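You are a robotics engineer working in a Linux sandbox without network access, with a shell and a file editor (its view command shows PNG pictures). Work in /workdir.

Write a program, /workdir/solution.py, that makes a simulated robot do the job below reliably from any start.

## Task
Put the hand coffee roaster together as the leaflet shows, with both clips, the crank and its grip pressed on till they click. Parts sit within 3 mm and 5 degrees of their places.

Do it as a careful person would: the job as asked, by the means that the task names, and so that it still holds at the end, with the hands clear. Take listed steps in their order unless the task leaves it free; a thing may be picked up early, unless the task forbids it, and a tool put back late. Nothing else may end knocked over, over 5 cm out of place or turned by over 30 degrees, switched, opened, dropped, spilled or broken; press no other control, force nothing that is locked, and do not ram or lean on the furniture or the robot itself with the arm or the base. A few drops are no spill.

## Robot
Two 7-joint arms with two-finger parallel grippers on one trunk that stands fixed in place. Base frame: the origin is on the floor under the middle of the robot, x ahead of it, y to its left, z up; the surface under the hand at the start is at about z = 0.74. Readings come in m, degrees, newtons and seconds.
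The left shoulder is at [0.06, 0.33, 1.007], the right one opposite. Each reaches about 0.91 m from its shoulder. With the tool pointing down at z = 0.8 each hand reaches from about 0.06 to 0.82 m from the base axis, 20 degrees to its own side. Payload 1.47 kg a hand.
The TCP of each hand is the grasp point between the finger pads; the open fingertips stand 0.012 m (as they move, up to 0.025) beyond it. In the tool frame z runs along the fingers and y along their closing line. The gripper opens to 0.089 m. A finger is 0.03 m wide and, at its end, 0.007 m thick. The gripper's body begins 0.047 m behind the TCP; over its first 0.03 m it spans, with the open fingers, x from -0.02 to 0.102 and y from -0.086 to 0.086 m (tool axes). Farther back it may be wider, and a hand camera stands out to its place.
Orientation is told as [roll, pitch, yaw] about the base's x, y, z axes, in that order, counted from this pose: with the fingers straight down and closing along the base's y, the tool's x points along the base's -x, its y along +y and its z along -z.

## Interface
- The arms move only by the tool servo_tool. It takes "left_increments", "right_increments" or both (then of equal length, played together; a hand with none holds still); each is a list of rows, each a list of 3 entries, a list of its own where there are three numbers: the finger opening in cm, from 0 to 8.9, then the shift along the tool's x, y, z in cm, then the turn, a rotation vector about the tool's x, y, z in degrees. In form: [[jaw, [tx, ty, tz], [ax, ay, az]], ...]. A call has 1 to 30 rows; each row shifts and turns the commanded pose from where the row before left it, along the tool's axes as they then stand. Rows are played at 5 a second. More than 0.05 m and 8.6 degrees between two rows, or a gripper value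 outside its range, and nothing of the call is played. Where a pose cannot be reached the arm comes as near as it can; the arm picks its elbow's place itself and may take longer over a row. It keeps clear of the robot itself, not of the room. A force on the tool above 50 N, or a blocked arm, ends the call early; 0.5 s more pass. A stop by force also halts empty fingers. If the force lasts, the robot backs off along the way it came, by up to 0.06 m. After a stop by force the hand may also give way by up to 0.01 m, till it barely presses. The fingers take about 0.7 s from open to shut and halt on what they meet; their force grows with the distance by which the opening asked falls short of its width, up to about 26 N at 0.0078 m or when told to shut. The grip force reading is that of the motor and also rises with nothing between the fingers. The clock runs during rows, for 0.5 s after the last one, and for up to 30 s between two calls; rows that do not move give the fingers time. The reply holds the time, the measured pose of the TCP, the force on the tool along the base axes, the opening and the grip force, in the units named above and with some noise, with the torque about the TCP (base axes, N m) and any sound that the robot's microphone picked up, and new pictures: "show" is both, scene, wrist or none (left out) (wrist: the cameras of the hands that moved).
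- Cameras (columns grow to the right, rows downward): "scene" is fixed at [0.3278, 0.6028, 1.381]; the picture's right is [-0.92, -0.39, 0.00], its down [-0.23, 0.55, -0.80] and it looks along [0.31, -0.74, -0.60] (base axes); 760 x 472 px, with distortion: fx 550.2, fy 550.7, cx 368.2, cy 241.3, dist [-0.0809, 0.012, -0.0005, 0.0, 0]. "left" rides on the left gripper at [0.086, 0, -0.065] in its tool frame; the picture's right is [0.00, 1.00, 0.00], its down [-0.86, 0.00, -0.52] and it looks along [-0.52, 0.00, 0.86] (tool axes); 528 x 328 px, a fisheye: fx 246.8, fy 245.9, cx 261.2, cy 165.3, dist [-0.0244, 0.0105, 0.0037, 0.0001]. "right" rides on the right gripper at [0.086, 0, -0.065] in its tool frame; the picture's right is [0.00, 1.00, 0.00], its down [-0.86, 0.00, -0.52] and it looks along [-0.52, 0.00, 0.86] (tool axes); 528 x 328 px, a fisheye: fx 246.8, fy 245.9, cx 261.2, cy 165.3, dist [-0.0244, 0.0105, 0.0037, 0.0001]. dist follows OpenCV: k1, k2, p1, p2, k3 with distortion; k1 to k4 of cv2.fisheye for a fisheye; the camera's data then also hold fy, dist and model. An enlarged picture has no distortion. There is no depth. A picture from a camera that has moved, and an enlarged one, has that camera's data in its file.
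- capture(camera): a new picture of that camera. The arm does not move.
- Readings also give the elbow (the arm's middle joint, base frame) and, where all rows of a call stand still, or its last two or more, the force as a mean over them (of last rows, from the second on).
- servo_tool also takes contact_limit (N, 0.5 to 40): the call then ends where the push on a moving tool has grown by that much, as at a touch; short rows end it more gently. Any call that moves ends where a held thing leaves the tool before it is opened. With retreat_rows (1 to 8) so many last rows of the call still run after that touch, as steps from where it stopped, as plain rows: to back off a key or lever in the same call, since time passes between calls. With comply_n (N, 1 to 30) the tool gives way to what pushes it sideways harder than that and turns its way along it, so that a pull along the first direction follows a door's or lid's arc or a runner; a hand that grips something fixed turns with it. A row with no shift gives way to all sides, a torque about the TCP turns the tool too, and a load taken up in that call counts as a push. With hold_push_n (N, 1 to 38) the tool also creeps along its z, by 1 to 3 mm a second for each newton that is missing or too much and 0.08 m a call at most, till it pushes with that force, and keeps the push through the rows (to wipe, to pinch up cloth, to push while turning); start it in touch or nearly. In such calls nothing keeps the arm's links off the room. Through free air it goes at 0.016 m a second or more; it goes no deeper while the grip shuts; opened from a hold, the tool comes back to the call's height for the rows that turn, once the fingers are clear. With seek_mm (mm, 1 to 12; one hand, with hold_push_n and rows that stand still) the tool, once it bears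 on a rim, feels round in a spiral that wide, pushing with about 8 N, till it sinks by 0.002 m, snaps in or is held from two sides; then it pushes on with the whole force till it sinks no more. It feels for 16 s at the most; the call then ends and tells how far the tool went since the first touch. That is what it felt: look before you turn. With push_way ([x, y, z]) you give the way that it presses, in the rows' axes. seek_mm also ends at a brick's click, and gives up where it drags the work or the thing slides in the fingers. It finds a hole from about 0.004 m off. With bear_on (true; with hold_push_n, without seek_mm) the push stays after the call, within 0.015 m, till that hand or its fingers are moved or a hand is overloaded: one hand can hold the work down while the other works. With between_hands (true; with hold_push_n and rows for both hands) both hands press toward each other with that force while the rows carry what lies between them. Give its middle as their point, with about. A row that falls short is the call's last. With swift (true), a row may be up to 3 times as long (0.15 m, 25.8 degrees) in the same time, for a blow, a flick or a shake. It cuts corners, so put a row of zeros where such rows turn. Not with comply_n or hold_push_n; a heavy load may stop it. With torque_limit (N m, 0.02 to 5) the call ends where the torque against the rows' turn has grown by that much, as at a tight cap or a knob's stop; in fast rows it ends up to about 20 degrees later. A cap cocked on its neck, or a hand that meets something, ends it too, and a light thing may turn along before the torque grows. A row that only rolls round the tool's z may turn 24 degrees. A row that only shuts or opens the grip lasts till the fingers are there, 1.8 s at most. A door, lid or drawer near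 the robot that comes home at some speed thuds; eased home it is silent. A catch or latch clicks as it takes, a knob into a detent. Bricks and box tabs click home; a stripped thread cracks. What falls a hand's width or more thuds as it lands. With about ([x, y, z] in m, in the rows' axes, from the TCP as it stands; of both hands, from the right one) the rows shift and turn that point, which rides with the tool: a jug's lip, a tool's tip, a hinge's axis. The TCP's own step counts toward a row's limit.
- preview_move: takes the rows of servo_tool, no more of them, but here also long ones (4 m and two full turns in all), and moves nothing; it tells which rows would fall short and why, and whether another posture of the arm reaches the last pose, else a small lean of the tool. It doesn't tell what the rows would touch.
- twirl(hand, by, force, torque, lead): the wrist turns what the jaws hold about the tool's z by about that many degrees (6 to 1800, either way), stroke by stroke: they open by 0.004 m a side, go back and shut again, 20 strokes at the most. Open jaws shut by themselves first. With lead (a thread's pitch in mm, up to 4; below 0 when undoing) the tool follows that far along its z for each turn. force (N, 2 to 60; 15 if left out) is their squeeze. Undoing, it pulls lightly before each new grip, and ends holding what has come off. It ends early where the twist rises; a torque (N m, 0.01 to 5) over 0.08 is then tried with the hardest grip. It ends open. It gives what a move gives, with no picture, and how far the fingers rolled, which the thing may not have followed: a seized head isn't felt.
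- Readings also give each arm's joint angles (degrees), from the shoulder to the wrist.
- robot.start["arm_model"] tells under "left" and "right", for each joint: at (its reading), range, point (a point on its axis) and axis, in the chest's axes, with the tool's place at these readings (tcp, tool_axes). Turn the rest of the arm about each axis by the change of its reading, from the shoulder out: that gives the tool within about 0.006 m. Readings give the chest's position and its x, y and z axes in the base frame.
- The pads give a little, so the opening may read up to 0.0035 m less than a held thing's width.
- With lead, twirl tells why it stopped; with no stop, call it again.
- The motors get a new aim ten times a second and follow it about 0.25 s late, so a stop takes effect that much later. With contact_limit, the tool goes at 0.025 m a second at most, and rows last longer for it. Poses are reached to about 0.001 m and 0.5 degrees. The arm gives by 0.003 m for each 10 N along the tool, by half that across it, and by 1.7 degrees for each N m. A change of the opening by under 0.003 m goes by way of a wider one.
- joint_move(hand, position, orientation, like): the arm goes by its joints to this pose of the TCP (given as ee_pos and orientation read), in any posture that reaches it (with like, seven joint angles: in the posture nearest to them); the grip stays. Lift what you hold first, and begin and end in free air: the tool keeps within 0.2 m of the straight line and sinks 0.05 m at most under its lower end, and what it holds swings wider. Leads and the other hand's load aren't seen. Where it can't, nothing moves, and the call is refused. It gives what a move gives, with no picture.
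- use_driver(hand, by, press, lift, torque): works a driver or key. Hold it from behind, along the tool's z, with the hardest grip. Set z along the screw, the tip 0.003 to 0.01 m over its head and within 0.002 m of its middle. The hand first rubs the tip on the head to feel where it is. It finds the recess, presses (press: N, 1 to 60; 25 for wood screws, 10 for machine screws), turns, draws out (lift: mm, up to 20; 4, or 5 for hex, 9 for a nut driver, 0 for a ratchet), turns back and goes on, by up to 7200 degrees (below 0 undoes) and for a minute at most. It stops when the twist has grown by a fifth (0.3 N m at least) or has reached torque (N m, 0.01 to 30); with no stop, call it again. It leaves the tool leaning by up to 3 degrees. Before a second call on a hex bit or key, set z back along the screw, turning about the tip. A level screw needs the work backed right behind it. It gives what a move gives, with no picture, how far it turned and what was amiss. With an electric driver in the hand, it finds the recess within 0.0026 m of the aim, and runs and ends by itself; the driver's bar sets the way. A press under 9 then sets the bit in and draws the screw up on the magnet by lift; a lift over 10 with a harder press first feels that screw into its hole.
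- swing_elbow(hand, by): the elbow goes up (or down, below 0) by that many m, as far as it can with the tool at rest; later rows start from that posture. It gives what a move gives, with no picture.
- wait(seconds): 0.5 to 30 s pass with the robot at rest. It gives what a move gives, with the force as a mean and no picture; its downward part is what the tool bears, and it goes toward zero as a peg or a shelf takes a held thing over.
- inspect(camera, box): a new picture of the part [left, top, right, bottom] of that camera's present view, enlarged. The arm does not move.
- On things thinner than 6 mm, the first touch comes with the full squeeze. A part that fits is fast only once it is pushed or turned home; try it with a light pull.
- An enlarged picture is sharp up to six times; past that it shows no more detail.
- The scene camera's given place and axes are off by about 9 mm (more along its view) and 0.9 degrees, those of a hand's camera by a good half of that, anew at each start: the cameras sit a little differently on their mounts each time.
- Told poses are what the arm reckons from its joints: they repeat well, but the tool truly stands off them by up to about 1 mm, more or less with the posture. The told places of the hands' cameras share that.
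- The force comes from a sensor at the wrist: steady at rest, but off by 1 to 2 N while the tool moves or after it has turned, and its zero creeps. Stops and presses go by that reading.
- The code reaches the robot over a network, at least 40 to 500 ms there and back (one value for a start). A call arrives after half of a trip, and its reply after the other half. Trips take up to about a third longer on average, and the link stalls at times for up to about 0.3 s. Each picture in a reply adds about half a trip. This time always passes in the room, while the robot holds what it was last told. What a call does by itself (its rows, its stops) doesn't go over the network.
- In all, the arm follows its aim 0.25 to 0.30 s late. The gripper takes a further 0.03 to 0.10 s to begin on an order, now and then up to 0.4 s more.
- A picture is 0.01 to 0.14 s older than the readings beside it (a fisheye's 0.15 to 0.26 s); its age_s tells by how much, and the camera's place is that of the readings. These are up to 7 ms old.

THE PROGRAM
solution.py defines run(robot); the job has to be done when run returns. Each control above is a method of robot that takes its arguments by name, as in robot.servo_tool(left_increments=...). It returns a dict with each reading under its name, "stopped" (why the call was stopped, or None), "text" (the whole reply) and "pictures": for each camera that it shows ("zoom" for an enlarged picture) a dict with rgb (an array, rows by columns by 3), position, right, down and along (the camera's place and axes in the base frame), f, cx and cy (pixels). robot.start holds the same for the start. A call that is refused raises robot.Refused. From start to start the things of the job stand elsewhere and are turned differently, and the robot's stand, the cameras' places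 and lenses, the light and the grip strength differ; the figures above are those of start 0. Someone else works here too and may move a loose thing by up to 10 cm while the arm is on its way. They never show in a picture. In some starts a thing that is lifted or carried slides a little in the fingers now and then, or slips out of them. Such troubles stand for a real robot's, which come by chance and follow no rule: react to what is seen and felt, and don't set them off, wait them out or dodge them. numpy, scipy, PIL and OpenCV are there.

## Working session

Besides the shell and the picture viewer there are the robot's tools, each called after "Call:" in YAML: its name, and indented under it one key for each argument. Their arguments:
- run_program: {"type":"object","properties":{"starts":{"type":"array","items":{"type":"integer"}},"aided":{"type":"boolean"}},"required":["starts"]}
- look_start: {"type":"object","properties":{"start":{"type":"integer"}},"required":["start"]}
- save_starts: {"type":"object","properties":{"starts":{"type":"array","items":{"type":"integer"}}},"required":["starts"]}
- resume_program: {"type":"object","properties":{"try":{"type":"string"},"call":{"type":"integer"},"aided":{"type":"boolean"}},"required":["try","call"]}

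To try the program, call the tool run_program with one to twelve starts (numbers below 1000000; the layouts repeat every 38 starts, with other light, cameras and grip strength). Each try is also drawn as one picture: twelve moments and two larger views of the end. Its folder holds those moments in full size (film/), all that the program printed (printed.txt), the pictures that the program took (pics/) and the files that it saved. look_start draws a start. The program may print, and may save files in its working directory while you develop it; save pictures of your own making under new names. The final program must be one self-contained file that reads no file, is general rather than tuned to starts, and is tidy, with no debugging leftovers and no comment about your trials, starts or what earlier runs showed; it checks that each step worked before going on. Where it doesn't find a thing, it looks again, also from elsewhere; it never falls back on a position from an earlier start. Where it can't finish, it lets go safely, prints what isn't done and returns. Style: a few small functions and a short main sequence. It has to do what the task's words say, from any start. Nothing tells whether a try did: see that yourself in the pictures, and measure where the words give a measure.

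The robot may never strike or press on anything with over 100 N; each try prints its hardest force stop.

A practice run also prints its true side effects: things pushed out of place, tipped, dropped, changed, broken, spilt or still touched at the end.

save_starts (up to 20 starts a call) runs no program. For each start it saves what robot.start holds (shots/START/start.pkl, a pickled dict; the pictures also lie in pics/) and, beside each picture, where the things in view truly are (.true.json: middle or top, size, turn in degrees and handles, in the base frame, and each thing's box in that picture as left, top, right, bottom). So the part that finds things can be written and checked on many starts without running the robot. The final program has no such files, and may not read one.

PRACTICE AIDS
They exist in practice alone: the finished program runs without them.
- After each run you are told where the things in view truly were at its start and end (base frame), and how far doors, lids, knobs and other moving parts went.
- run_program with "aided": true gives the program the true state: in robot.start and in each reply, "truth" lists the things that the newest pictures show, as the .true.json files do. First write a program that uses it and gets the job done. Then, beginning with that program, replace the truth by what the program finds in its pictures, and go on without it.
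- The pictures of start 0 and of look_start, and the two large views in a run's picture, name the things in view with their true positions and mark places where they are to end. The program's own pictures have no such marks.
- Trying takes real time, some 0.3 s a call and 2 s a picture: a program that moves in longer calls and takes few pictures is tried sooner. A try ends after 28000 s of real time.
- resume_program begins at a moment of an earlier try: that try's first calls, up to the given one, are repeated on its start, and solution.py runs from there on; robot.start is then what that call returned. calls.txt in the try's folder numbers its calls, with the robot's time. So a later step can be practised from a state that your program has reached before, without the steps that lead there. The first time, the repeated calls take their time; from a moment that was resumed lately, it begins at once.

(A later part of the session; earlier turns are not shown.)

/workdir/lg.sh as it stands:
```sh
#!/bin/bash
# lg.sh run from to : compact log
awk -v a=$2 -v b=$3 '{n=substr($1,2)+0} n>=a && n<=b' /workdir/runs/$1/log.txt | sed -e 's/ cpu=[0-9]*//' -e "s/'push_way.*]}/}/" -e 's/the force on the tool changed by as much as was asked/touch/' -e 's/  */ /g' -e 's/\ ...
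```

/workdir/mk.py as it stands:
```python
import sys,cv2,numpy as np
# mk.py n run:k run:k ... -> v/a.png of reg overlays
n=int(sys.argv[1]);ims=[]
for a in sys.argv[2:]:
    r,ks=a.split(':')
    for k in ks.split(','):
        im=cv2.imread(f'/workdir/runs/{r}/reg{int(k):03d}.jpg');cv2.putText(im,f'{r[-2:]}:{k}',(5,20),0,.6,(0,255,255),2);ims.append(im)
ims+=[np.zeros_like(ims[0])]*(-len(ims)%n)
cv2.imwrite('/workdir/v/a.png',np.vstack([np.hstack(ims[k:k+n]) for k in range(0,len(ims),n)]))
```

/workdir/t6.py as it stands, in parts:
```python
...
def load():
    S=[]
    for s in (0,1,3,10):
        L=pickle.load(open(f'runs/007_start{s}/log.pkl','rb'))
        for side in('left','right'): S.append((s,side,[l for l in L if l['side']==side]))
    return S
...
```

```bash
cd /workdir && W=200 ./lg.sh 017_start55 620 740 | grep -v "REG.*tie" | cut -c1-200 | head -130; python3 mk.py 2 017_start1:140,142,144,146
```

```text
[620 t=1394] REG 221 check_seated drum 1 moved [0. 1. 0.3 -0.2 -0. 0.1] at [490.7 -28.8 846. ] sup 0.58
[620 t=1394] astray [-2.1 0.8 0. ]
[620 t=1394] TRUE drum minus believed [0.3 1.8 1.2] tilt 0 yaw -90 -90
[620 t=1394] ===== (12, 'clip')
[620 t=1394] plan clip left w 44.0 grasp [0. 8. 34.8 -0. -0. -90. ] posture [538.6 47.9 -25.7]
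[621 t=1400] servo r 16 p [310.3 -420.3 1000.1] [0.3 -0.1 -145.3] F [-0.5 -0.2 0.1] gap 60.5 0.0 
[622 t=1406] servo l 25 p [448.8 -145.8 828.9] [-0.1 -0.1 103.5] F [0.5 0.7 0.1] gap 52.0 0.0 
[623 t=1406] APP 222 confirm clip 1 views 0.52 at [444.9 -139. 748.3] up 1.00 moved [-1.5 -0.6 0.1]
[624 t=1407] servo l 2 p [447.2 -146.6 795.8] [-0.1 -0.1 103.5] F [0.1 0.5 0.2] gap 52.0 0.0 
[625 t=1409] servo l 6 {cl: 5} p [445.9 -147. 773.8] [0.2 0.1 103.1] F [-0.1 0.1 -0.2] gap 52.0 0.1 
[626 t=1410] servo l 2 p [446.7 -146.2 774.2] [0.1 0.1 103.1] F [-0.1 -0.1 -0.2] gap 52.0 0.0 
[627 t=1412] servo l 2 p [446.8 -146.4 774.6] [0.2 0.2 103.1] F [0.1 -0.1 0. ] gap 43.9 27.6 
[628 t=1414] servo l 4 p [446.7 -146.3 829.9] [0.2 0.1 103.1] F [-0.2 0. -0.3] gap 43.9 27.3 
[629 t=1420] servo l 27 p [489.2 49.3 921.5] [0.2 0. -90.1] F [0.2 -0.1 -0.3] gap 43.9 28.1 
[630 t=1421] servo l 3 p [490. 49. 920.4] [0.2 0. -90.1] F [-0.1 0.2 -0.5] gap 43.9 27.8 
[631 t=1428] servo r 30 p [285.3 -105.6 1086. ] [0. 0. 15.1] F [1.3 0.9 -0.4] gap 88.8 0.0 
[632 t=1430] servo r 4 p [284.3 -95.5 1089. ] [0.3 -0.1 19.9] F [1.6 1.2 -0.5] gap 88.8 0.1 
[634 t=1430] REG 224 seen_grasp clip 1 moved [-1.1 -1.8 0.8 1.9 0. 0. ] at [489.1 40.1 894.4] sup 0.68
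[634 t=1430] GOAL [490.7 50.8 886.9] [-1.4 -1.5 -89.9] slide [-2.6 -0. -1.1 0. 1.9 0. ]
[635 t=1433] servo l 7 {cl: 6} p [490. 49.9 899.8] [-0.1 -1.6 -89.5] F [-0.2 0.2 -0.4] gap 43.9 27.2 
[637 t=1433] REG 226 seen_grasp clip 1 moved [-0.6 -0.5 1. 2.3 0. 0.1] at [489.4 41.2 874.6] sup 0.61
[637 t=1433] GOAL [490.5 50.1 886.3] [-1.8 -1.8 -89.9] slide [-1.6 -0. -1.3 -0. 2.3 0. ]
[638 t=1436] servo l 2 p [490.4 50.5 898.5] [0. -2.3 -90.1] F [0.1 0.2 -0.5] gap 43.9 27.2 
[639 t=1438] servo l 9 {cl: 3.5} p [490.7 49.9 889.5] [0.1 -2.3 -90. ] F [0. 0.3 1.1] gap 43.9 27.6 STOP stopped in row 8 (left hand): touch; 
[639 t=1438] inserted; short 3.2 clicked False
[640 t=1439] servo l 2 p [490.8 49.9 889.2] [0. -2.3 -90. ] F [-0.2 0.4 1.8] gap 43.9 27.2 
[641 t=1440] servo l 2 p [490.9 50.1 889. ] [0.1 -2.2 -90. ] F [-1.3 1.4 4.2] gap 43.9 27.8 heard: snap
[642 t=1441] servo l 2 p [490.8 50. 889.5] [0.1 -2.3 -90.1] F [-0.1 0.5 1. ] gap 43.9 28.2 heard: pop
[643 t=1442] servo l 2 p [491. 49.8 888.3] [0.1 -2.3 -90.1] F [0. 0.2 -0.3] gap 48.0 0.1 
[644 t=1444] servo l 5 p [490.6 50.2 943.7] [0. -2.3 -90. ] F [-0.1 0.1 -0.3] gap 48.0 0.1 
[644 t=1444] astray [-0.4 -0.2 0. ]
[644 t=1444] TRUE clip minus believed [1.1 -0.1 2.8] tilt 0 yaw 180 0
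[644 t=1444] ===== (13, 'clip')
[644 t=1444] plan clip left w 44.0 grasp [0. -8. 34.8 0. -0. 90. ] posture [534.4 47.4 13.5]
[645 t=1449] servo r 22 p [309.6 -420.5 1000.4] [0. 0.2 -79.6] F [0.2 0.3 0.1] gap 88.8 0.1 
[646 t=1453] servo l 15 p [308.9 419.4 999. ] [-0.3 -0.2 -40. ] F [-0.3 0.1 0. ] gap 48.0 0.0 
[647 t=1460] servo l 30 p [593.4 33.5 828.3] [-0.3 -0.2 164.2] F [0.3 0. -0.3] gap 52.0 0.0 
[648 t=1462] servo l 3 p [593.4 33.6 828.4] [-0.3 -0.2 164.3] F [0.2 0.1 -0.2] gap 52.0 0.1 
[649 t=1462] APP 227 confirm clip 1 views 0.44 at [585.2 34.9 748.4] up 1.00 moved [-0.3 -0.6 -0. ]
[650 t=1464] servo l 2 p [592.7 32.1 796.3] [-0.1 0.3 163.7] F [0.2 -0.2 -0.2] gap 52.0 0.0 
[651 t=1466] servo l 6 {cl: 5} p [592.3 32.4 774.2] [0.1 -0.1 163.7] F [-0.1 0. 0.1] gap 52.0 0.0 
[652 t=1467] servo l 2 p [594.2 32.8 774.2] [0.1 0. 163.7] F [-0.2 -0.1 0.2] gap 52.0 0.1 
[653 t=1468] servo l 2 p [594.1 32.8 774.2] [0.1 -0.1 163.7] F [-0.3 0. 0.2] gap 43.9 27.2 
[654 t=1469] servo l 4 p [593.2 32.6 829.3] [0.1 -0.1 163.7] F [-0.4 0.3 -0.2] gap 43.9 27.3 
[655 t=1473] servo l 14 p [491.3 -91.5 920.4] [-0.1 -0.1 90.1] F [-0.4 0.2 -0.3] gap 43.9 27.5 
[656 t=1474] servo l 3 p [491.4 -91.5 920.5] [-0.1 -0.1 90.1] F [-0.5 0.2 -0.3] gap 43.9 27.7 
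[657 t=1478] servo r 16 p [291.6 -247.3 1087.9] [-0.1 0.1 -0.2] F [1.3 0.9 -0.2] gap 88.8 0.1 
[659 t=1478] REG 229 seen_grasp clip 1 moved [-0.7 -3.6 1. -5.5 0. 0. ] at [491.1 -87.1 895.6] sup 0.71
[659 t=1478] GOAL [489.9 -90.1 885.4] [4.3 -4.3 89.3] slide [1.1 0. -1.8 -0. 5.5 0. ]
[660 t=1481] servo l 7 {cl: 6} p [491.9 -89.9 916.4] [0.1 -0.8 90.1] F [0.2 0. -1. ] gap 43.9 28.2 left hand out of reach, approached as far as the arm can: row 2 (row 2: joint 1 at its end (1 is at t
[662 t=1481] REG 231 seen_grasp clip 1 moved [-0.2 -4.4 2.6 -5.7 0.1 -0. ] at [491.9 -86.1 893.2] sup 0.69
[662 t=1481] GOAL [490.4 -89. 883.8] [4.4 -4.6 89.5] slide [1.7 0. -3.4 0. 5.7 -0. ]
[663 t=1484] servo l 2 p [492.2 -89.4 915.1] [0.1 -0.8 90.1] F [0.3 -0.1 -0.5] gap 43.9 27.4 left hand out of reach, approached as far as the arm can: row 1 (row 1: joint 1 at its end (1 is at the sho
[664 t=1488] servo l 16 {cl: 3.5} p [496.8 -83.9 896.4] [-0.7 -2.1 91. ] F [-0.1 -0.1 0.7] gap 43.9 27.4 STOP stopped in row 16 (left hand): touch; 
[665 t=1488] servo l 4 p [496.8 -83.9 896.4] [-0.7 -2.1 91. ] F [-0.3 -0.2 0.6] gap 43.9 27.2 left hand out of reach, approached as far as the arm can: row 1 (row 1: joint 1 at its end (1 is at the sh
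[667 t=1488] REG 233 seen_grasp clip 1 moved [-0.4 -3.7 1.7 -8.7 -0.1 -0.1] at [497.1 -79.3 872.1] sup 0.60
[667 t=1488] GOAL [489.3 -90.6 884.7] [6.7 -6.9 88.9] slide [-0.3 0. -3. -0. 8.7 0. ]
[668 t=1491] servo l 2 p [496.8 -83.9 896.4] [-0.7 -2.1 91. ] F [-0.3 -0.1 0.6] gap 43.9 27.8 left hand out of reach, approached as far as the arm can: row 1 (row 1: joint 1 at its end (1 is at the sh
[669 t=1494] servo l 12 {cl: 3.5} p [497. -81.9 896.4] [-1. -2.5 91. ] F [0.2 -0.2 0.5] gap 43.9 27.8 STOP stopped in row 8 (left hand): touch; 
[670 t=1494] servo l 5 p [496.9 -82. 896.4] [-1. -2.5 91. ] F [0.1 -0.2 0.2] gap 43.9 27.5 left hand out of reach, approached as far as the arm can: row 1 (row 1: joint 1 at its end (1 is at the shoul
[672 t=1494] REG 235 seen_grasp clip 1 moved [-0.4 -1.7 0.5 -4.5 -0.1 -0.1] at [496.9 -75. 871.1] sup 0.68
[672 t=1494] GOAL [489.6 -91. 886.1] [3.5 -3.6 89.1] slide [-0.4 0. -1.2 0. 4.5 0. ]
[673 t=1497] servo l 2 p [496.9 -82. 896.4] [-1. -2.5 91. ] F [0. -0.2 0.2] gap 43.9 27.8 left hand out of reach, approached as far as the arm can: row 1 (row 1: joint 1 at its end (1 is at the should
[674 t=1498] servo l 12 {cl: 3.5} p [494.7 -81.9 897.2] [-0.5 -2.8 91. ] F [0.1 0.2 -0.4] gap 43.9 28.2 left hand out of reach, approached as far as the arm can: row 3 (row 3: joint 1 at its end (1 is
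[675 t=1499] servo l 5 p [494.6 -81.9 896.9] [-0.5 -2.7 91. ] F [0.1 -0.1 -0.4] gap 43.9 28.1 left hand out of reach, approached as far as the arm can: row 1 (row 1: joint 1 at its end (1 is at the sh
[677 t=1499] REG 237 seen_grasp clip 1 moved [-0.4 -3.4 2. -4.4 0. -0.1] at [494.5 -76.9 873.2] sup 0.65
[677 t=1499] GOAL [489.4 -88.9 884.6] [3.4 -3.6 89.1] slide [1.3 0. -2.8 -0. 4.4 -0. ]
[678 t=1502] servo l 2 p [494.7 -81.9 897. ] [-0.5 -2.7 91. ] F [0. 0.1 -0.2] gap 43.9 28.1 left hand out of reach, approached as far as the arm can: row 1 (row 1: joint 1 at its end (1 is at the shou
[679 t=1503] servo l 11 {cl: 3.5} p [492.6 -81.8 896.8] [-0.8 -3.2 90.5] F [-0.2 -0.1 -0.3] gap 43.9 27.7 left hand out of reach, approached as far as the arm can: row 3 (row 3: joint 1 at its end (1 
[680 t=1504] servo l 4 p [492.5 -81.9 896.8] [-0.8 -3.2 90.5] F [-0.1 0.1 -0.2] gap 43.9 28.1 left hand out of reach, approached as far as the arm can: row 1 (row 1: joint 1 at its end (1 is at the sh
[682 t=1504] REG 239 seen_grasp clip 1 moved [-0.4 -2.3 0.8 -7.2 -0. -0.1] at [492.6 -75.6 872.2] sup 0.66
[682 t=1504] GOAL [489.4 -91.2 885.2] [5.5 -5.7 89. ] slide [-1. 0. -1.9 -0. 7.2 -0. ]
[683 t=1506] servo l 2 p [492.5 -81.9 896.8] [-0.8 -3.2 90.5] F [-0.4 -0.2 -0.3] gap 43.9 27.8 left hand out of reach, approached as far as the arm can: row 1 (row 1: joint 1 at its end (1 is at the s
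[684 t=1508] servo l 13 {cl: 3.5} p [492.2 -81.5 896.5] [-0.7 -3.2 90.5] F [0.1 0.3 0. ] gap 43.9 27.7 STOP stopped in row 3 (left hand): touch; 
[685 t=1508] servo l 5 p [492.2 -81.6 896.5] [-0.8 -3.2 90.5] F [0.1 0.2 -0.2] gap 43.9 27.3 left hand out of reach, approached as far as the arm can: row 1 (row 1: joint 1 at its end (1 is at the sho
[687 t=1508] REG 241 seen_grasp clip 1 moved [-0.2 -3.3 1.9 -4.5 0.1 -0.1] at [492.4 -76.2 872.9] sup 0.64
[687 t=1508] GOAL [489.3 -89.1 884.6] [3.4 -3.6 89.1] slide [1.2 0. -2.7 -0. 4.5 0. ]
[688 t=1511] servo l 2 p [492.2 -81.7 896.5] [-0.8 -3.2 90.5] F [0. 0.2 -0.2] gap 43.9 27.3 left hand out of reach, approached as far as the arm can: row 1 (row 1: joint 1 at its end (1 is at the shou
[689 t=1512] servo l 11 {cl: 3.5} p [492.9 -81.3 897.2] [-0.8 -3.2 90.5] F [0.2 -0.4 -0.1] gap 43.9 28.0 left hand out of reach, approached as far as the arm can: row 3 (row 3: joint 1 at its end (1 i
[690 t=1513] servo l 4 p [493.1 -81.3 897.1] [-0.8 -3.2 90. ] F [0.2 -0.2 -0.2] gap 43.9 26.8 left hand out of reach, approached as far as the arm can: row 1 (row 1: joint 1 at its end (1 is at the sh
[692 t=1513] REG 243 seen_grasp clip 1 moved [-0.7 -2.6 1.2 -4.4 0. -0.1] at [493. -76. 872.8] sup 0.69
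[692 t=1513] GOAL [489.2 -88.8 885.3] [3.4 -3.5 88.9] slide [0.5 0. -1.9 -0. 4.4 -0. ]
[693 t=1515] servo l 2 p [492.8 -81.4 897.1] [-0.8 -3.2 90. ] F [0.1 -0.3 -0.1] gap 43.9 27.5 left hand out of reach, approached as far as the arm can: row 1 (row 1: joint 1 at its end (1 is at the sh
[694 t=1517] servo l 12 {cl: 3.5} p [492. -81.5 896.2] [-0.3 -3.4 90. ] F [0. 0. 0.4] gap 43.9 27.4 STOP stopped in row 7 (left hand): touch; 
[695 t=1518] servo l 4 p [492. -81.2 896.2] [-0.4 -3.4 90. ] F [-0.1 -0.4 0.4] gap 43.9 27.9 left hand out of reach, approached as far as the arm can: row 1 (row 1: joint 1 at its end (1 is at the sho
[697 t=1518] REG 245 seen_grasp clip 1 moved [-0.2 -3.9 1.6 -7.4 0.1 -0.1] at [492. -76.2 872.4] sup 0.57
[697 t=1518] GOAL [489.3 -89.7 884.5] [5.7 -5.9 88.8] slide [0.5 0. -2.8 -0. 7.4 -0. ]
[698 t=1521] servo l 2 p [492. -81.4 896.2] [-0.4 -3.4 90. ] F [-0.1 0. 0.4] gap 43.9 27.8 left hand out of reach, approached as far as the arm can: row 1 (row 1: joint 1 at its end (1 is at the shoul
[699 t=1523] servo l 12 {cl: 3.5} p [492.4 -80.4 896.2] [-0.3 -3.4 90. ] F [0.1 -0.3 0.7] gap 43.9 27.7 STOP stopped in row 7 (left hand): touch; 
[700 t=1524] servo l 5 p [492.6 -79.9 896.3] [-0.5 -3.7 90.4] F [-0.6 -1.7 0.3] gap 43.9 27.9 left hand out of reach, approached as far as the arm can: row 1 (row 1: joint 1 at its end (1 is at the sh
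[700 t=1524] TROUBLE insert<mount<fit_part : the clip stops 12 mm short of its seat
[700 t=1524] LOCATE base [489.6 -21.7 753.1] true [(array([491., -20., 754.]), 0)]
[701 t=1525] servo l 19 p [494. -78.6 905.9] [-0.6 -3.6 90.4] F [-0.1 -1.7 -0.6] gap 43.9 27.8 left hand out of reach, approached as far as the arm can: row 1 (row 1: joint 1 at its end (1 is at the s
[702 t=1525] joint_move EXC Refused('it found no way there; nothing moved')
[702 t=1525] TROUBLE ask<unfold<park<tour<look_around : refused: it found no way there; nothing moved
[703 t=1529] joint l 0 {'hand': 'left'} p [420.1 380.2 999.4] [0. -0.2 -172.2] F [0.3 -0.1 -0.4] gap 43.9 27.7 heard: thud
[704 t=1532] servo r 13 p [463.9 -36. 955.1] [0.2 0.2 -10. ] F [0.9 0.7 -0.1] gap 88.8 0.1 
[706 t=1535] servo l 7 p [310. 419. 999.8] [-0.1 0.2 -160.5] F [0.5 0.3 0.1] gap 43.9 27.6 
[707 t=1539] servo r 19 p [498. 0.5 955.5] [0.3 -0.2 -110.1] F [-0.2 -0.1 0.2] gap 88.8 0.1 
[709 t=1544] servo r 22 p [484.3 -50.3 955.4] [0.1 0.2 120.3] F [-0.1 -0.4 0.1] gap 88.8 0.0 
[710 t=1544] APP 246 find_again base 3 views 0.34 at [489.9 -26.3 806.6] up 1.00 moved [0.4 0.8 -0.1]
[710 t=1544] APP 247 find base 3 views 0.19 at [488.1 -25.6 807.1] up 1.00 moved [3.4 0.3 0.1]
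[710 t=1544] APP 248 find base 3 views 0.15 at [488. 6.6 807.1] up 1.00 moved [3.3 -0.1 0. ]
[711 t=1576] servo r 6 p [534.9 -29.6 954.6] [0. -0.5 119.9] F [-0.3 -0.4 0. ] gap 88.8 0.1 
[713 t=1582] servo r 21 p [534.2 28.8 954.7] [0.1 0.1 -120.1] F [0. -0.4 0.2] gap 88.8 0.1 
[715 t=1587] servo r 21 p [515.5 -14.8 955.2] [-0.1 -0.1 -10. ] F [1.1 0.5 -0.2] gap 88.8 0.0 
[716 t=1587] APP 249 find_again base 3 views 0.37 at [489.5 -26.3 806.7] up 1.00 moved [-0. 0.7 -0. ]
[716 t=1587] APP 250 find base 3 views 0.37 at [489.5 -26.3 806.9] up 1.00 moved [-1.7 -0.4 -0.2]
[716 t=1587] APP 251 find base 3 views 0.10 at [433. -46.3 807.1] up 1.00 moved [0.5 -0.8 0. ]
[717 t=1599] servo r 6 p [463.6 -40.9 954.9] [-0.1 -0.2 -10. ] F [0.9 0.8 -0.2] gap 88.8 0.0 
[719 t=1604] servo r 19 p [497.7 -3.9 955.1] [-0.4 -0.1 -109.8] F [-0.2 -0.4 0.3] gap 88.8 0.0 
[721 t=1609] servo r 23 p [484.7 -55. 954.6] [-0.2 0.2 119.8] F [-0.4 -0.2 0.1] gap 88.8 0.0 
[722 t=1609] APP 252 find base 3 views 0.37 at [490. -26.2 806.7] up 1.00 moved [0.4 0.1 -0.2]
[722 t=1609] TRUE base minus believed [1. 0.9 0.9] tilt 0 yaw -90 -91
[723 t=1616] servo r 15 p [309.6 -420.7 999.8] [0.3 -0.1 67.1] F [0.3 0.1 0.4] gap 88.8 0.0 
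[724 t=1622] servo l 25 p [492.5 -89. 919.4] [0.1 -7. 89.9] F [-0.3 0. -0.7] gap 43.9 28.0 
[725 t=1623] servo l 3 p [490.1 -90.5 917.7] [-0.2 -7.4 89.4] F [-0.1 0.5 -0.5] gap 43.9 27.9 
[726 t=1626] servo r 12 p [311.8 -249.8 1087.7] [-0.4 0.1 50. ] F [0.6 0.2 -0.2] gap 88.8 0.0 
[728 t=1626] REG 254 seen_grasp clip 1 moved [-0.8 -0.2 -0.7 -2.1 0.1 0. ] at [490.4 -79. 892.4] sup 0.64
[728 t=1626] GOAL [489.4 -91.7 887.5] [1.6 -1.7 89.3] slide [-0.7 0. 0.4 0. 2.1 -0. ]
[729 t=1630] servo l 6 {cl: 6} p [488.9 -91.8 900. ] [-0.1 -2.4 89.2] F [0.2 0.3 -0.1] gap 43.9 27.3 
[731 t=1630] REG 256 seen_grasp clip 1 moved [-0.7 -0.2 -1. -0.2 0. 0. ] at [489.2 -82.3 873.5] sup 0.61
[731 t=1630] GOAL [489.4 -90.9 888. ] [0.1 -0.1 89.3] slide [0.2 0. 0.9 -0. 0.2 0. ]
[732 t=1632] servo l 2 p [489.3 -90.5 900.8] [0. -0.2 89.2] F [0.4 -0.3 -0.1] gap 43.9 27.7 
[733 t=1635] servo l 9 {cl: 3.5} p [489.7 -91. 888.9] [0. -0.2 89.2] F [0. -0.1 -0.3] gap 43.9 27.7 STOP heard: snap | stopped in row 9 (left hand): touch; 
[733 t=1635] inserted; short 0.9 clicked True
[734 t=1636] servo l 2 p [490.3 -91.4 889.5] [0. -0.2 89.2] F [0.3 0. 0.3] gap 48.0 0.1 
[735 t=1638] servo l 5 p [489.6 -91.9 944.9] [0. -0.2 89.2] F [0.2 0.2 0.2] gap 48.0 0.0 
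[735 t=1638] astray [-0.7 0.8 0. ]
[735 t=1638] TRUE clip minus believed [0.5 -0.6 1.9] tilt 0 yaw -1 -1
```

View /workdir/v/a.png

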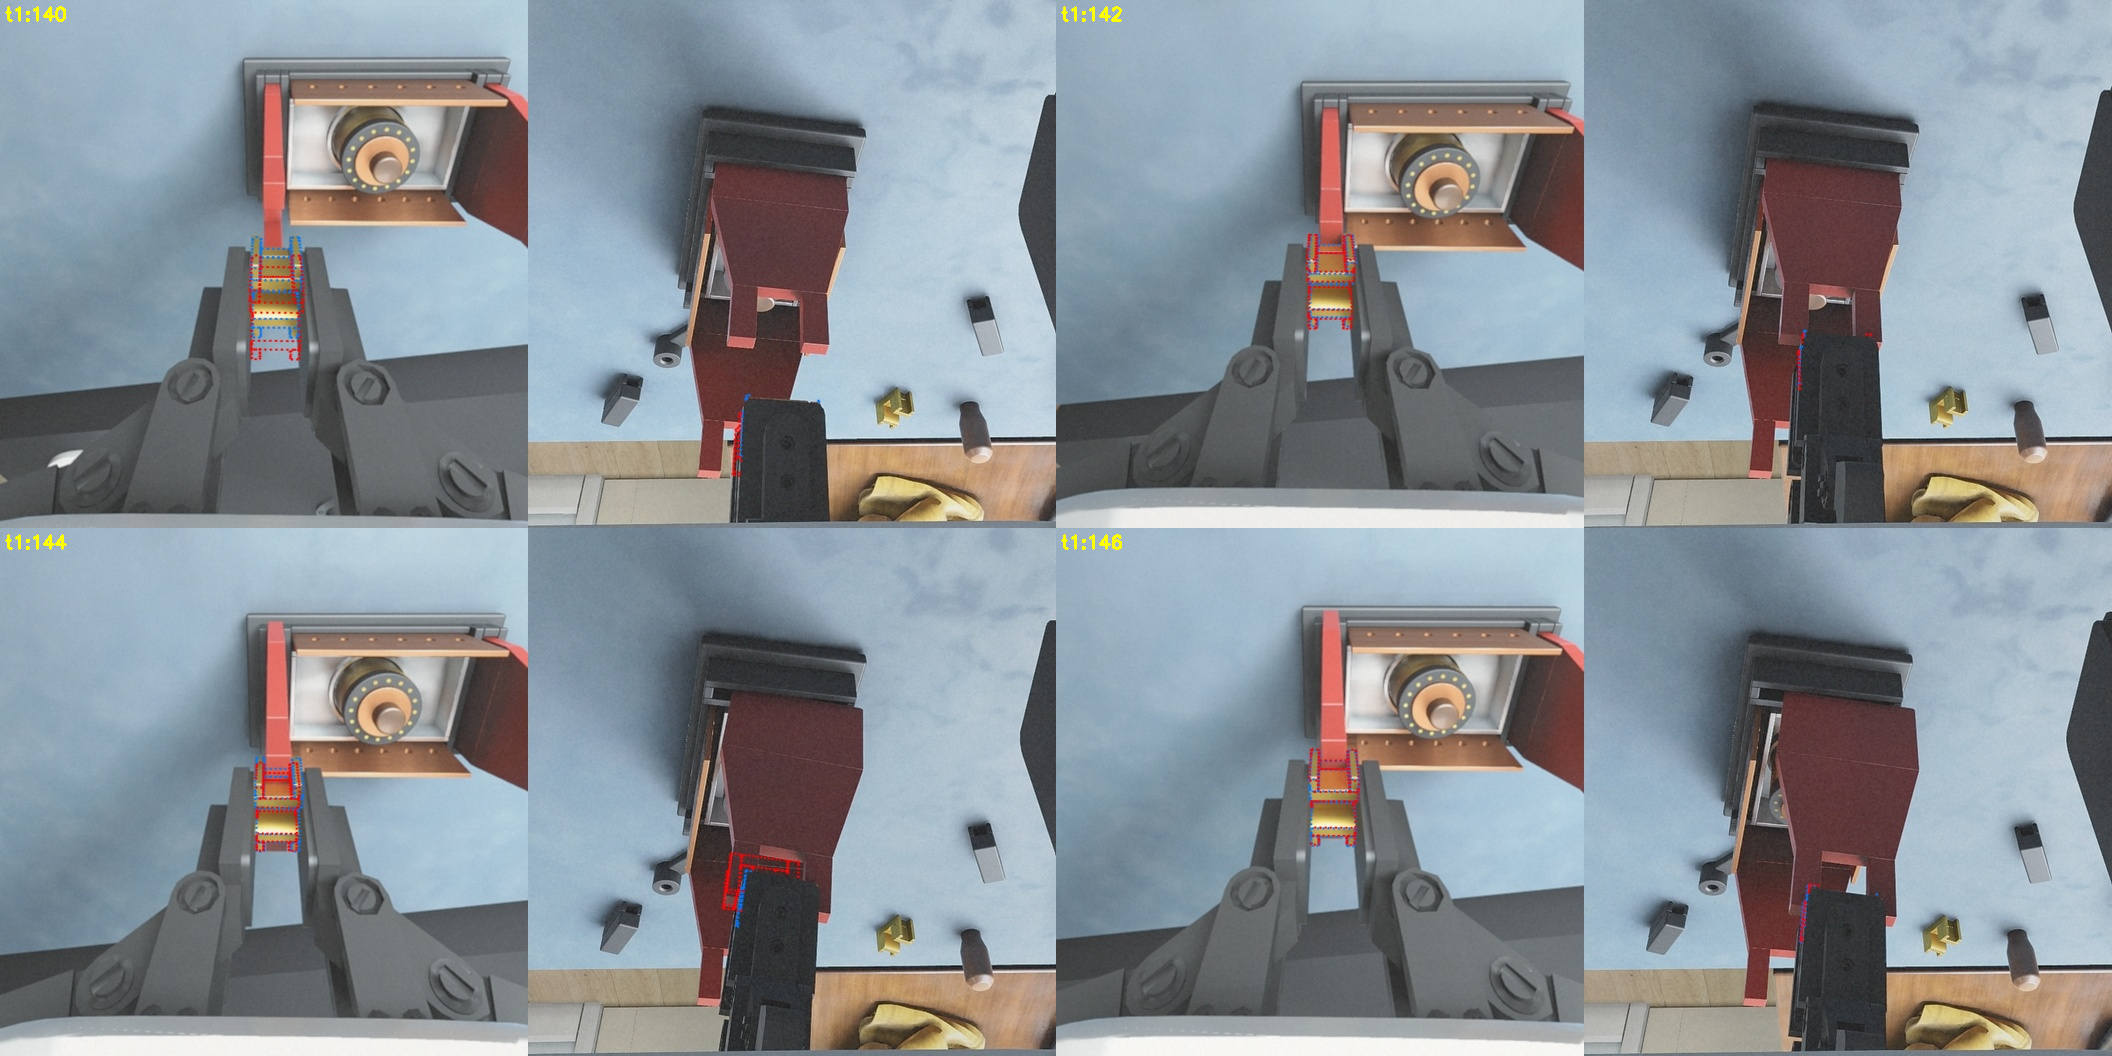

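```bash
cd /workdir && grep -ho "heard: [a-z, ]*" runs/01[3-7]_start*/log.txt | sort | uniq -c | sort -rn; grep -H "pop" runs/01[1-7]_start*/log.txt | sed -e 's/ cpu=[0-9]*//; s/ q \[[^]]*\]//; s/  */ /g' | cut -c1-190; echo; grep -c "out of reach" runs/01[67]_start*/log.txt | tr '\n' ' '; echo; grep -ho "out of reach.*" runs/01[67]_start*/log.txt | sed 's/[0-9.]\+ \(mm\|m\|deg\)/N/g; s/rows\? [0-9, to-]*/row /g' | cut -c1-150 | sort | uniq -c | sort -rn | head -20; Q=1 W=330 ./lg.sh 017_start55 645 661 | grep "servo l\|joint"
```

```text
     57 heard: snap
     55 heard: snap 
      1 heard: thud 
      1 heard: thud
      1 heard: pop
runs/017_start55/log.txt:[642 t=1441] servo l 2 p [490.8 50. 889.5] [ 0.1 -2.3 -90.1] F [-0.1 0.5 1. ] gap 43.9 28.2 heard: pop

runs/016_start0/log.txt:0 runs/016_start10/log.txt:0 runs/016_start11/log.txt:0 runs/016_start12/log.txt:0 runs/016_start13/log.txt:0 runs/016_start15/log.txt:0 runs/016_start16/log.txt:0 runs/016_start17/log.txt:2 runs/016_start2/log.txt:2 runs/016_start5/log.txt:0 runs/016_start6/log.txt:4 runs/016_start9/log.txt:2 runs/017_start1/log.txt:0 runs/017_start14/log.txt:0 runs/017_start18/log.txt:0 runs/017_start19/log.txt:0 runs/017_start3/log.txt:2 runs/017_start38/log.txt:0 runs/017_start4/log.txt:0 runs/017_start47/log.txt:0 runs/017_start51/log.txt:0 runs/017_start55/log.txt:21 runs/017_start7/log.txt:0 runs/017_start8/log.txt:0 
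     27 out of reach, approached as far as the arm can: row (row : joint 1 at its end (1 is at the shoulder); short by N and Nrees)
      2 out of reach, approached as far as the arm can: row (row : the arm is stretched; short by N and Nrees)
      2 out of reach, approached as far as the arm can: row (row : joint 6, 7 at its end (1 is at the shoulder); short by N and Nrees)
      2 out of reach, approached as far as the arm can: row (row : joint 1, 6 at its end (1 is at the shoulder); short by N and Nrees)
[646 t=1453] servo l 15 p [308.9 419.4 999. ] [-0.3 -0.2 -40. ] F [-0.3 0.1 0. ] gap 48.0 0.0 q [28. -54. -34. 146. -27. 84. 149.] 
[647 t=1460] servo l 30 p [593.4 33.5 828.3] [-0.3 -0.2 164.2] F [0.3 0. -0.3] gap 52.0 0.0 q [169. -52. -123. 88. -46. 66. 39.] 
[648 t=1462] servo l 3 p [593.4 33.6 828.4] [-0.3 -0.2 164.3] F [0.2 0.1 -0.2] gap 52.0 0.1 q [169. -52. -123. 88. -46. 66. 39.] 
[650 t=1464] servo l 2 p [592.7 32.1 796.3] [-0.1 0.3 163.7] F [0.2 -0.2 -0.2] gap 52.0 0.0 q [170. -54. -126. 89. -48. 62. 40.] 
[651 t=1466] servo l 6 {cl: 5} p [592.3 32.4 774.2] [0.1 -0.1 163.7] F [-0.1 0. 0.1] gap 52.0 0.0 q [170. -56. -127. 89. -49. 60. 40.] 
[652 t=1467] servo l 2 p [594.2 32.8 774.2] [0.1 0. 163.7] F [-0.2 -0.1 0.2] gap 52.0 0.1 q [170. -56. -127. 89. -49. 60. 40.] 
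[653 t=1468] servo l 2 p [594.1 32.8 774.2] [0.1 -0.1 163.7] F [-0.3 0. 0.2] gap 43.9 27.2 q [170. -56. -127. 89. -49. 61. 40.] 
[654 t=1469] servo l 4 p [593.2 32.6 829.3] [0.1 -0.1 163.7] F [-0.4 0.3 -0.2] gap 43.9 27.3 q [168. -52. -123. 88. -46. 66. 38.] 
[655 t=1473] servo l 14 p [491.3 -91.5 920.4] [-0.1 -0.1 90.1] F [-0.4 0.2 -0.3] gap 43.9 27.5 q [175. -66. -92. 82. -66. 92. -12.] 
[656 t=1474] servo l 3 p [491.4 -91.5 920.5] [-0.1 -0.1 90.1] F [-0.5 0.2 -0.3] gap 43.9 27.7 q [175. -66. -92. 82. -66. 92. -12.] 
[660 t=1481] servo l 7 {cl: 6} p [491.9 -89.9 916.4] [0.1 -0.8 90.1] F [0.2 0. -1. ] gap 43.9 28.2 q [176. -68. -90. 82. -69. 94. -12.] left hand out of reach, approached as far as the arm can: row 2 (row 2: joint 1 at its end (1 is at the shoulder); short by 0.004 m and 1.0 degrees)
```

```bash
cd /workdir && cat > t74.py <<'E'
import re,glob,numpy as np
np.set_printoptions(precision=0,suppress=True,linewidth=200)
rows=[]
for d in sorted(glob.glob('/workdir/runs/01[67]_start*')):
    prev={}
    for l in open(d+'/log.txt'):
        m=re.match(r'\[(\d+) .*?\] (servo|joint) ([lr]) (\d+) .*?p \[([^\]]*)\].* q \[([^\]]*)\]',l)
        if m:
            q=np.array(m[6].split(),float);p=np.array(m[5].split(),float);h=m[3]
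            if h in prev: rows.append((d[-11:],int(m[1]),h,m[2],prev[h],(p,q)))
            prev[h]=(p,q)
print(len(rows))
Q=np.array([r[5][1] for r in rows]);print('|q1|>100,130,150,165',[(abs(Q[:,0])>t).mean().round(3) for t in(100,130,150,165)],'|q3|>35,60,90',[(abs(Q[:,2])>t).mean().round(3) for t in(35,60,90)])
for d,n,h,k,(p0,q0),(p,q) in rows:
    if abs(q[0])>140>=abs(q0[0]): print(d,n,h,k,p0,q0,'->',p,q)
E
python3 t74.py | cut -c1-200; python3 - <<'E'
import pickle
s=pickle.load(open('/workdir/shots/0/start.pkl','rb'))
for j in s['arm_model']['left']['joints'] if 'joints' in s['arm_model']['left'] else s['arm_model']['left']: print(j)
E
```

```text
12549
|q1|>100,130,150,165 [np.float64(0.05), np.float64(0.021), np.float64(0.008), np.float64(0.004)] |q3|>35,60,90 [np.float64(0.303), np.float64(0.139), np.float64(0.072)]
016_start10 100 r servo [ 706. -268.  935.] [-131.  -48.  120.   78.   30.   68.   52.] -> [ 704. -174.  934.] [-145.  -37.  145.   80.   36.   63.  -68.]
016_start10 260 r servo [533. -94. 955.] [ -31.   26.   68.  104.  -26.   68. -116.] -> [ 310. -421. 1000.] [-141.   60.  140.  144.  -34.   90.  -83.]
016_start10 340 r servo [ 704. -256.  888.] [-25.  51.  53.  72. -40.  75.  86.] -> [ 310. -420. 1000.] [-144.   59.  142.  145.  -32.   88.  101.]
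016_start10 705 r servo [ 462. -195.  835.] [-82. -17. 105. 136.   9.  41. -90.] -> [ 539. -264.  811.] [-162.  -54.  134.  112.   94.  116. -158.]
016_start11 109 l servo [671.  75. 955.] [  -4.   53.   56.   56.  -42.   88. -120.] -> [ 310.  420. 1000.] [-141.   61.  140.  145.  -34.   90.  -83.]
016_start12 517 r servo [ 540. -100.  922.] [-107.  -22.  126.  106.   20.   62.   22.] -> [ 309. -420.  999.] [-145.   59.  142.  146.  -32.   87.   70.]
016_start13 55 l servo [358. 204. 954.] [  80.  -45.  -48.  144.  -33.   72. -117.] -> [664. 124. 956.] [ 167.  -47. -125.   68.  -37.   82. -123.]
016_start13 93 r servo [ 464. -235.  955.] [-124.   13.  140.  129.   -9.   61.   81.] -> [ 704. -258.  935.] [-142.  -38.  140.   80.   11.   63.   62.]
016_start13 519 l servo [ 433.   55. 1100.] [119. -64. -57. 121. -50.  72. -72.] -> [430. -19. 906.] [ 162.  -26. -112.  113.  -28.   60.   53.]
016_start13 825 r servo [ 412. -121.  848.] [-74.  31.  77. 151.  80.  39.  24.] -> [ 311. -421.  999.] [-149.   55.  144.  145.  -29.   85.   54.]
016_start15 86 r servo [ 422. -230.  956.] [-133.   20.  151.  136.  -11.   62.   94.] -> [ 661. -236.  934.] [-141.  -28.  148.   91.    0.   60.   71.]
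016_start15 113 r servo [ 628. -218.  955.] [-140.  -25.  144.   91.   15.   69. -158.] -> [ 310. -420.  999.] [-151.   55.  145.  146.  -28.   85.  -90.]
016_start16 80 r servo [ 600. -277.  956.] [ 59.  28. -65. 100.  26.  70.  48.] -> [370. -96. 956.] [ 146.   36. -118.  132.   34.   70.   69.]
016_start16 96 r servo [ 439. -177.  955.] [ 125.   34. -113.  129.   33.   69.  -75.] -> [ 402. -230.  955.] [ 149.   29. -138.  139.   21.   65. -162.]
016_start16 228 r servo [470. -37. 955.] [-113.   -8.  147.  110.    5.   63. -138.] -> [ 309. -420.  999.] [-150.   56.  145.  146.  -29.   85.  -89.]
016_start16 427 l servo [350. 112. 890.] [101. -29. -61. 144. -31.  56.  46.] -> [372. -68. 825.] [ 172.  -39. -114.  116.  -44.   55.   -6.]
016_start17 102 r servo [ 453. -117.  955.] [ 136.   10. -111.  123.   11.   62.  -50.] -> [ 414. -168.  956.] [ 156.   21. -135.  134.   16.   62. -149.]
016_start17 123 l servo [ 408.  214. 1051.] [ 83. -37. -48. 123. -27.  85. -64.] -> [ 677.  212. 1051.] [ 162.  -46. -120.   53.  -38.   97.  -74.]
016_start17 148 r servo [400. -54. 956.] [109. -14. -66. 124. -14.  62. 110.] -> [412.  -3. 954.] [144. -34. -88. 114. -36.  72.  -0.]
/016_start2 108 r servo [ 671. -188.  956.] [-133.  -44.  125.   73.   35.   80. -165.] -> [ 730. -275.  914.] [-151.  -42.  131.   90.   83.   71. -108.]
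/016_start2 629 r servo [539. -70. 922.] [-108.  -25.  128.  102.   22.   64.   34.] -> [ 309. -419. 1000.] [-144.   59.  142.  145.  -32.   88.   83.]
/016_start5 79 r servo [ 448. -208.  955.] [ 126.   29. -116.  130.   28.   66.   64.] -> [ 448. -164.  955.] [ 151.   13. -131.  128.   11.   61.  -56.]
/016_start5 689 r servo [ 393. -107.  842.] [-130.  -22.  131.  153.  104.   93.   15.] -> [ 310. -420. 1000.] [-151.   55.  145.  146.  -28.   84.   43.]
/016_start5 746 r servo [ 389. -121.  810.] [-89.  85.  62. 156.  -3.  14. -99.] -> [ 309. -420. 1000.] [-148.   57.  144.  146.  -30.   86.  -88.]
/016_start6 96 r servo [ 426. -158.  955.] [ 130.   33. -114.  130.   32.   69.   58.] -> [ 440. -107.  955.] [ 147.   10. -119.  124.   10.   61.  -47.]
/016_start6 102 r servo [ 537. -270.  956.] [ 137.   -4. -129.  116.   -4.   62. -150.] -> [ 574. -217.  955.] [ 150.  -16. -133.  105.  -13.   65.  -49.]
/016_start6 199 l servo [480. 115. 955.] [-105.   -1.  132.  118.    1.   61. -134.] -> [ 309.  419. 1002.] [-148.   57.  144.  145.  -29.   86.  -88.]
/016_start6 569 l servo [ 458.   34. 1012.] [111. -82. -87. 140.  -4.  22. -44.] -> [490. -77. 958.] [161. -71. -81. 124.  59. -61.  98.]
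/016_start6 922 r servo [ 534. -202.  955.] [ -58.   22.   82.  112.  -24.   66. -127.] -> [ 310. -420. 1000.] [-143.   59.  142.  145.  -32.   88.  -84.]
/016_start9 88 r servo [ 497. -115.  955.] [ 131.  -21.  -97.  113.  -23.   66. -126.] -> [530. -76. 955.] [ 159.  -21. -123.  102.  -20.   67.  -28.]
/016_start9 740 r servo [505. -51. 956.] [-111.  -14.  140.  105.   10.   64. -145.] -> [ 310. -421. 1000.] [-150.   56.  145.  146.  -28.   85.  -90.]
/017_start1 943 l servo [465. -34. 954.] [-109.  -17.  147.  100.   10.   65. -135.] -> [ 310.  421. 1002.] [-149.   56.  145.  145.  -29.   86.  -89.]
017_start14 110 r servo [ 704. -288.  935.] [-134.  -45.  123.   80.   26.   65.   52.] -> [ 705. -196.  935.] [-147.  -37.  145.   80.   36.   64.  -70.]
017_start14 176 r servo [549. -14. 843.] [-109.  -39.  133.   97.   33.   59.   17.] -> [ 310. -420.  999.] [-142.   60.  141.  145.  -33.   89.   74.]
017_start18 129 r servo [ 671. -140.  955.] [ -17.   50.   61.   67.  -43.   85. -122.] -> [ 310. -422. 1001.] [-142.   60.  141.  144.  -34.   90.  -84.]
017_start18 648 r servo [ 603. -119.  827.] [-102.  -78.   93.   91.   68.   84.   72.] -> [ 612. -136.  842.] [-146.  -62.  128.   98.  112.  118.   39.]
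017_start18 656 r servo [610. -84. 845.] [-140.  -60.  128.   99.  114.  112.   42.] -> [610. -83. 844.] [-141.  -60.  129.   98.  114.  113.   42.]
017_start18 671 r servo [609. -62. 844.] [-138.  -60.  129.   99.  115.  110.   42.] -> [ 611. -118.  844.] [-144.  -61.  127.   98.  112.  116.   40.]
017_start18 731 r servo [ 610. -133.  810.] [ -50.   76.   60.  100.   26.   50. -124.] -> [ 309. -419.  999.] [-151.   55.  145.  146.  -28.   85.  -89.]
/017_start3 111 r servo [ 474. -142.  955.] [ 134.    6. -111.  121.    6.   61.  -51.] -> [ 436. -193.  955.] [ 152.   18. -136.  132.   14.   62. -151.]
/017_start3 681 l servo [445.  33. 955.] [ -91.   -6.  126.  115.    6.   61. -137.] -> [ 309.  420. 1002.] [-146.   58.  143.  145.  -30.   87.  -86.]
/017_start3 683 r servo [ 309. -420.  999.] [  5. -12. -21. 124. 175. -68. 145.] -> [ 614. -230.  874.] [ 176.  -76. -102.   36.  108.  -94.  129.]
/017_start3 733 r servo [ 237. -153.  999.] [125. -82. -43. 144. -45. 108. -29.] -> [ 214.  -68. 1000.] [155. -87. -48. 135. -55. 116. -90.]
/017_start3 862 r servo [ 470. -155.  810.] [ -74.   72.   65.  134.   22.   37. -128.] -> [ 310. -420. 1000.] [-150.   56.  145.  146.  -29.   85.  -89.]
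/017_start4 634 r servo [415. -99. 954.] [-96.  12. 132. 128. -10.  61. 102.] -> [ 310. -420. 1001.] [-144.   59.  142.  145.  -32.   88.  128.]
017_start47 687 r servo [ 661. -189.  955.] [ -26.   47.   64.   76.  -42.   82. -125.] -> [ 310. -420. 1000.] [-141.   61.  141.  145.  -33.   89.  -83.]
017_start51 77 l servo [660. 139. 956.] [ -18.   46.   58.   72.  -38.   82. -113.] -> [ 310.  419. 1001.] [-142.   60.  141.  144.  -33.   89.  -83.]
017_start51 216 r servo [388.  34. 900.] [ -90.  -11.  136.  119.    9.   54. -119.] -> [ 310. -420. 1001.] [-144.   59.  142.  145.  -32.   88.  -77.]
017_start51 631 r servo [ 413. -119.  846.] [-81.  61.  82. 155.  51.  13.  40.] -> [ 311. -420. 1002.] [-150.   55.  145.  145.  -28.   85.   51.]
017_start51 639 l servo [416.  56. 954.] [ -88.    5.  127.  123.   -5.   60. -129.] -> [ 311.  420. 1001.] [-143.   59.  142.  145.  -32.   88.  -85.]
017_start51 700 l servo [416.  56. 955.] [ -77.    7.  117.  122.   -7.   61. -127.] -> [ 310.  421. 1000.] [-141.   61.  140.  145.  -34.   90.  -83.]
017_start55 122 r servo [ 438. -170.  955.] [-104.   17.  131.  130.  -14.   61.   95.] -> [ 310. -420. 1000.] [-146.   58.  143.  145.  -31.   87.  117.]
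017_start55 137 r servo [ 680. -248.  934.] [-40.  37.  58.  94. -26.  55. -29.] -> [ 310. -420. 1000.] [-148.   57.  144.  146.  -30.   86.  -20.]
017_start55 486 r servo [275. -72. 955.] [-100.   29.  153.  143.  -14.   64.  132.] -> [ 309. -420. 1001.] [-146.   58.  143.  145.  -31.   87.  154.]
017_start55 542 r servo [520. -40. 954.] [-121.  -17.  150.  100.    9.   65. -134.] -> [ 311. -420. 1000.] [-149.   55.  144.  145.  -29.   85.  -89.]
017_start55 647 l servo [309. 419. 999.] [ 28. -54. -34. 146. -27.  84. 149.] -> [593.  34. 828.] [ 169.  -52. -123.   88.  -46.   66.   39.]
017_start55 785 r servo [ 429. -154.  936.] [100. -29. -68. 131. -30.  64.  20.] -> [490. -16. 904.] [ 155.  -40. -105.  106.  -42.   68.  -26.]
/017_start7 455 l servo [648.  90. 959.] [-11.  47.  57.  68. -38.  83.  71.] -> [ 310.  420. 1000.] [-141.   61.  140.  145.  -34.   90.   90.]
/017_start8 143 r servo [453. -66. 955.] [115.  30. -92. 115.  32.  70. -60.] -> [ 419. -104.  955.] [ 146.   18. -118.  127.   18.   62. -152.]
/017_start8 277 l servo [ 309.  421. 1000.] [-59. -50.  28. 146.  22.  81.   2.] -> [698. 247. 922.] [-141.  -49.  127.   70.   38.   78.   48.]
/017_start8 358 l servo [667. 194. 953.] [-130.  -46.  118.   74.   40.   82.   52.] -> [644. 195. 955.] [-142.  -30.  148.   84.   16.   72. -136.]
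/017_start8 396 l servo [560.  53. 921.] [-121.  -26.  144.   95.   17.   64.  -82.] -> [ 309.  419. 1002.] [-150.   56.  145.  145.  -28.   86.  -40.]
/017_start8 451 r servo [ 693. -203.  888.] [-139.  -48.  133.   74.   35.   73.   53.] -> [ 310. -420. 1000.] [-145.   58.  142.  145.  -31.   88.  106.]
at
range
point
axis
slides
tcp
tool_axes
```

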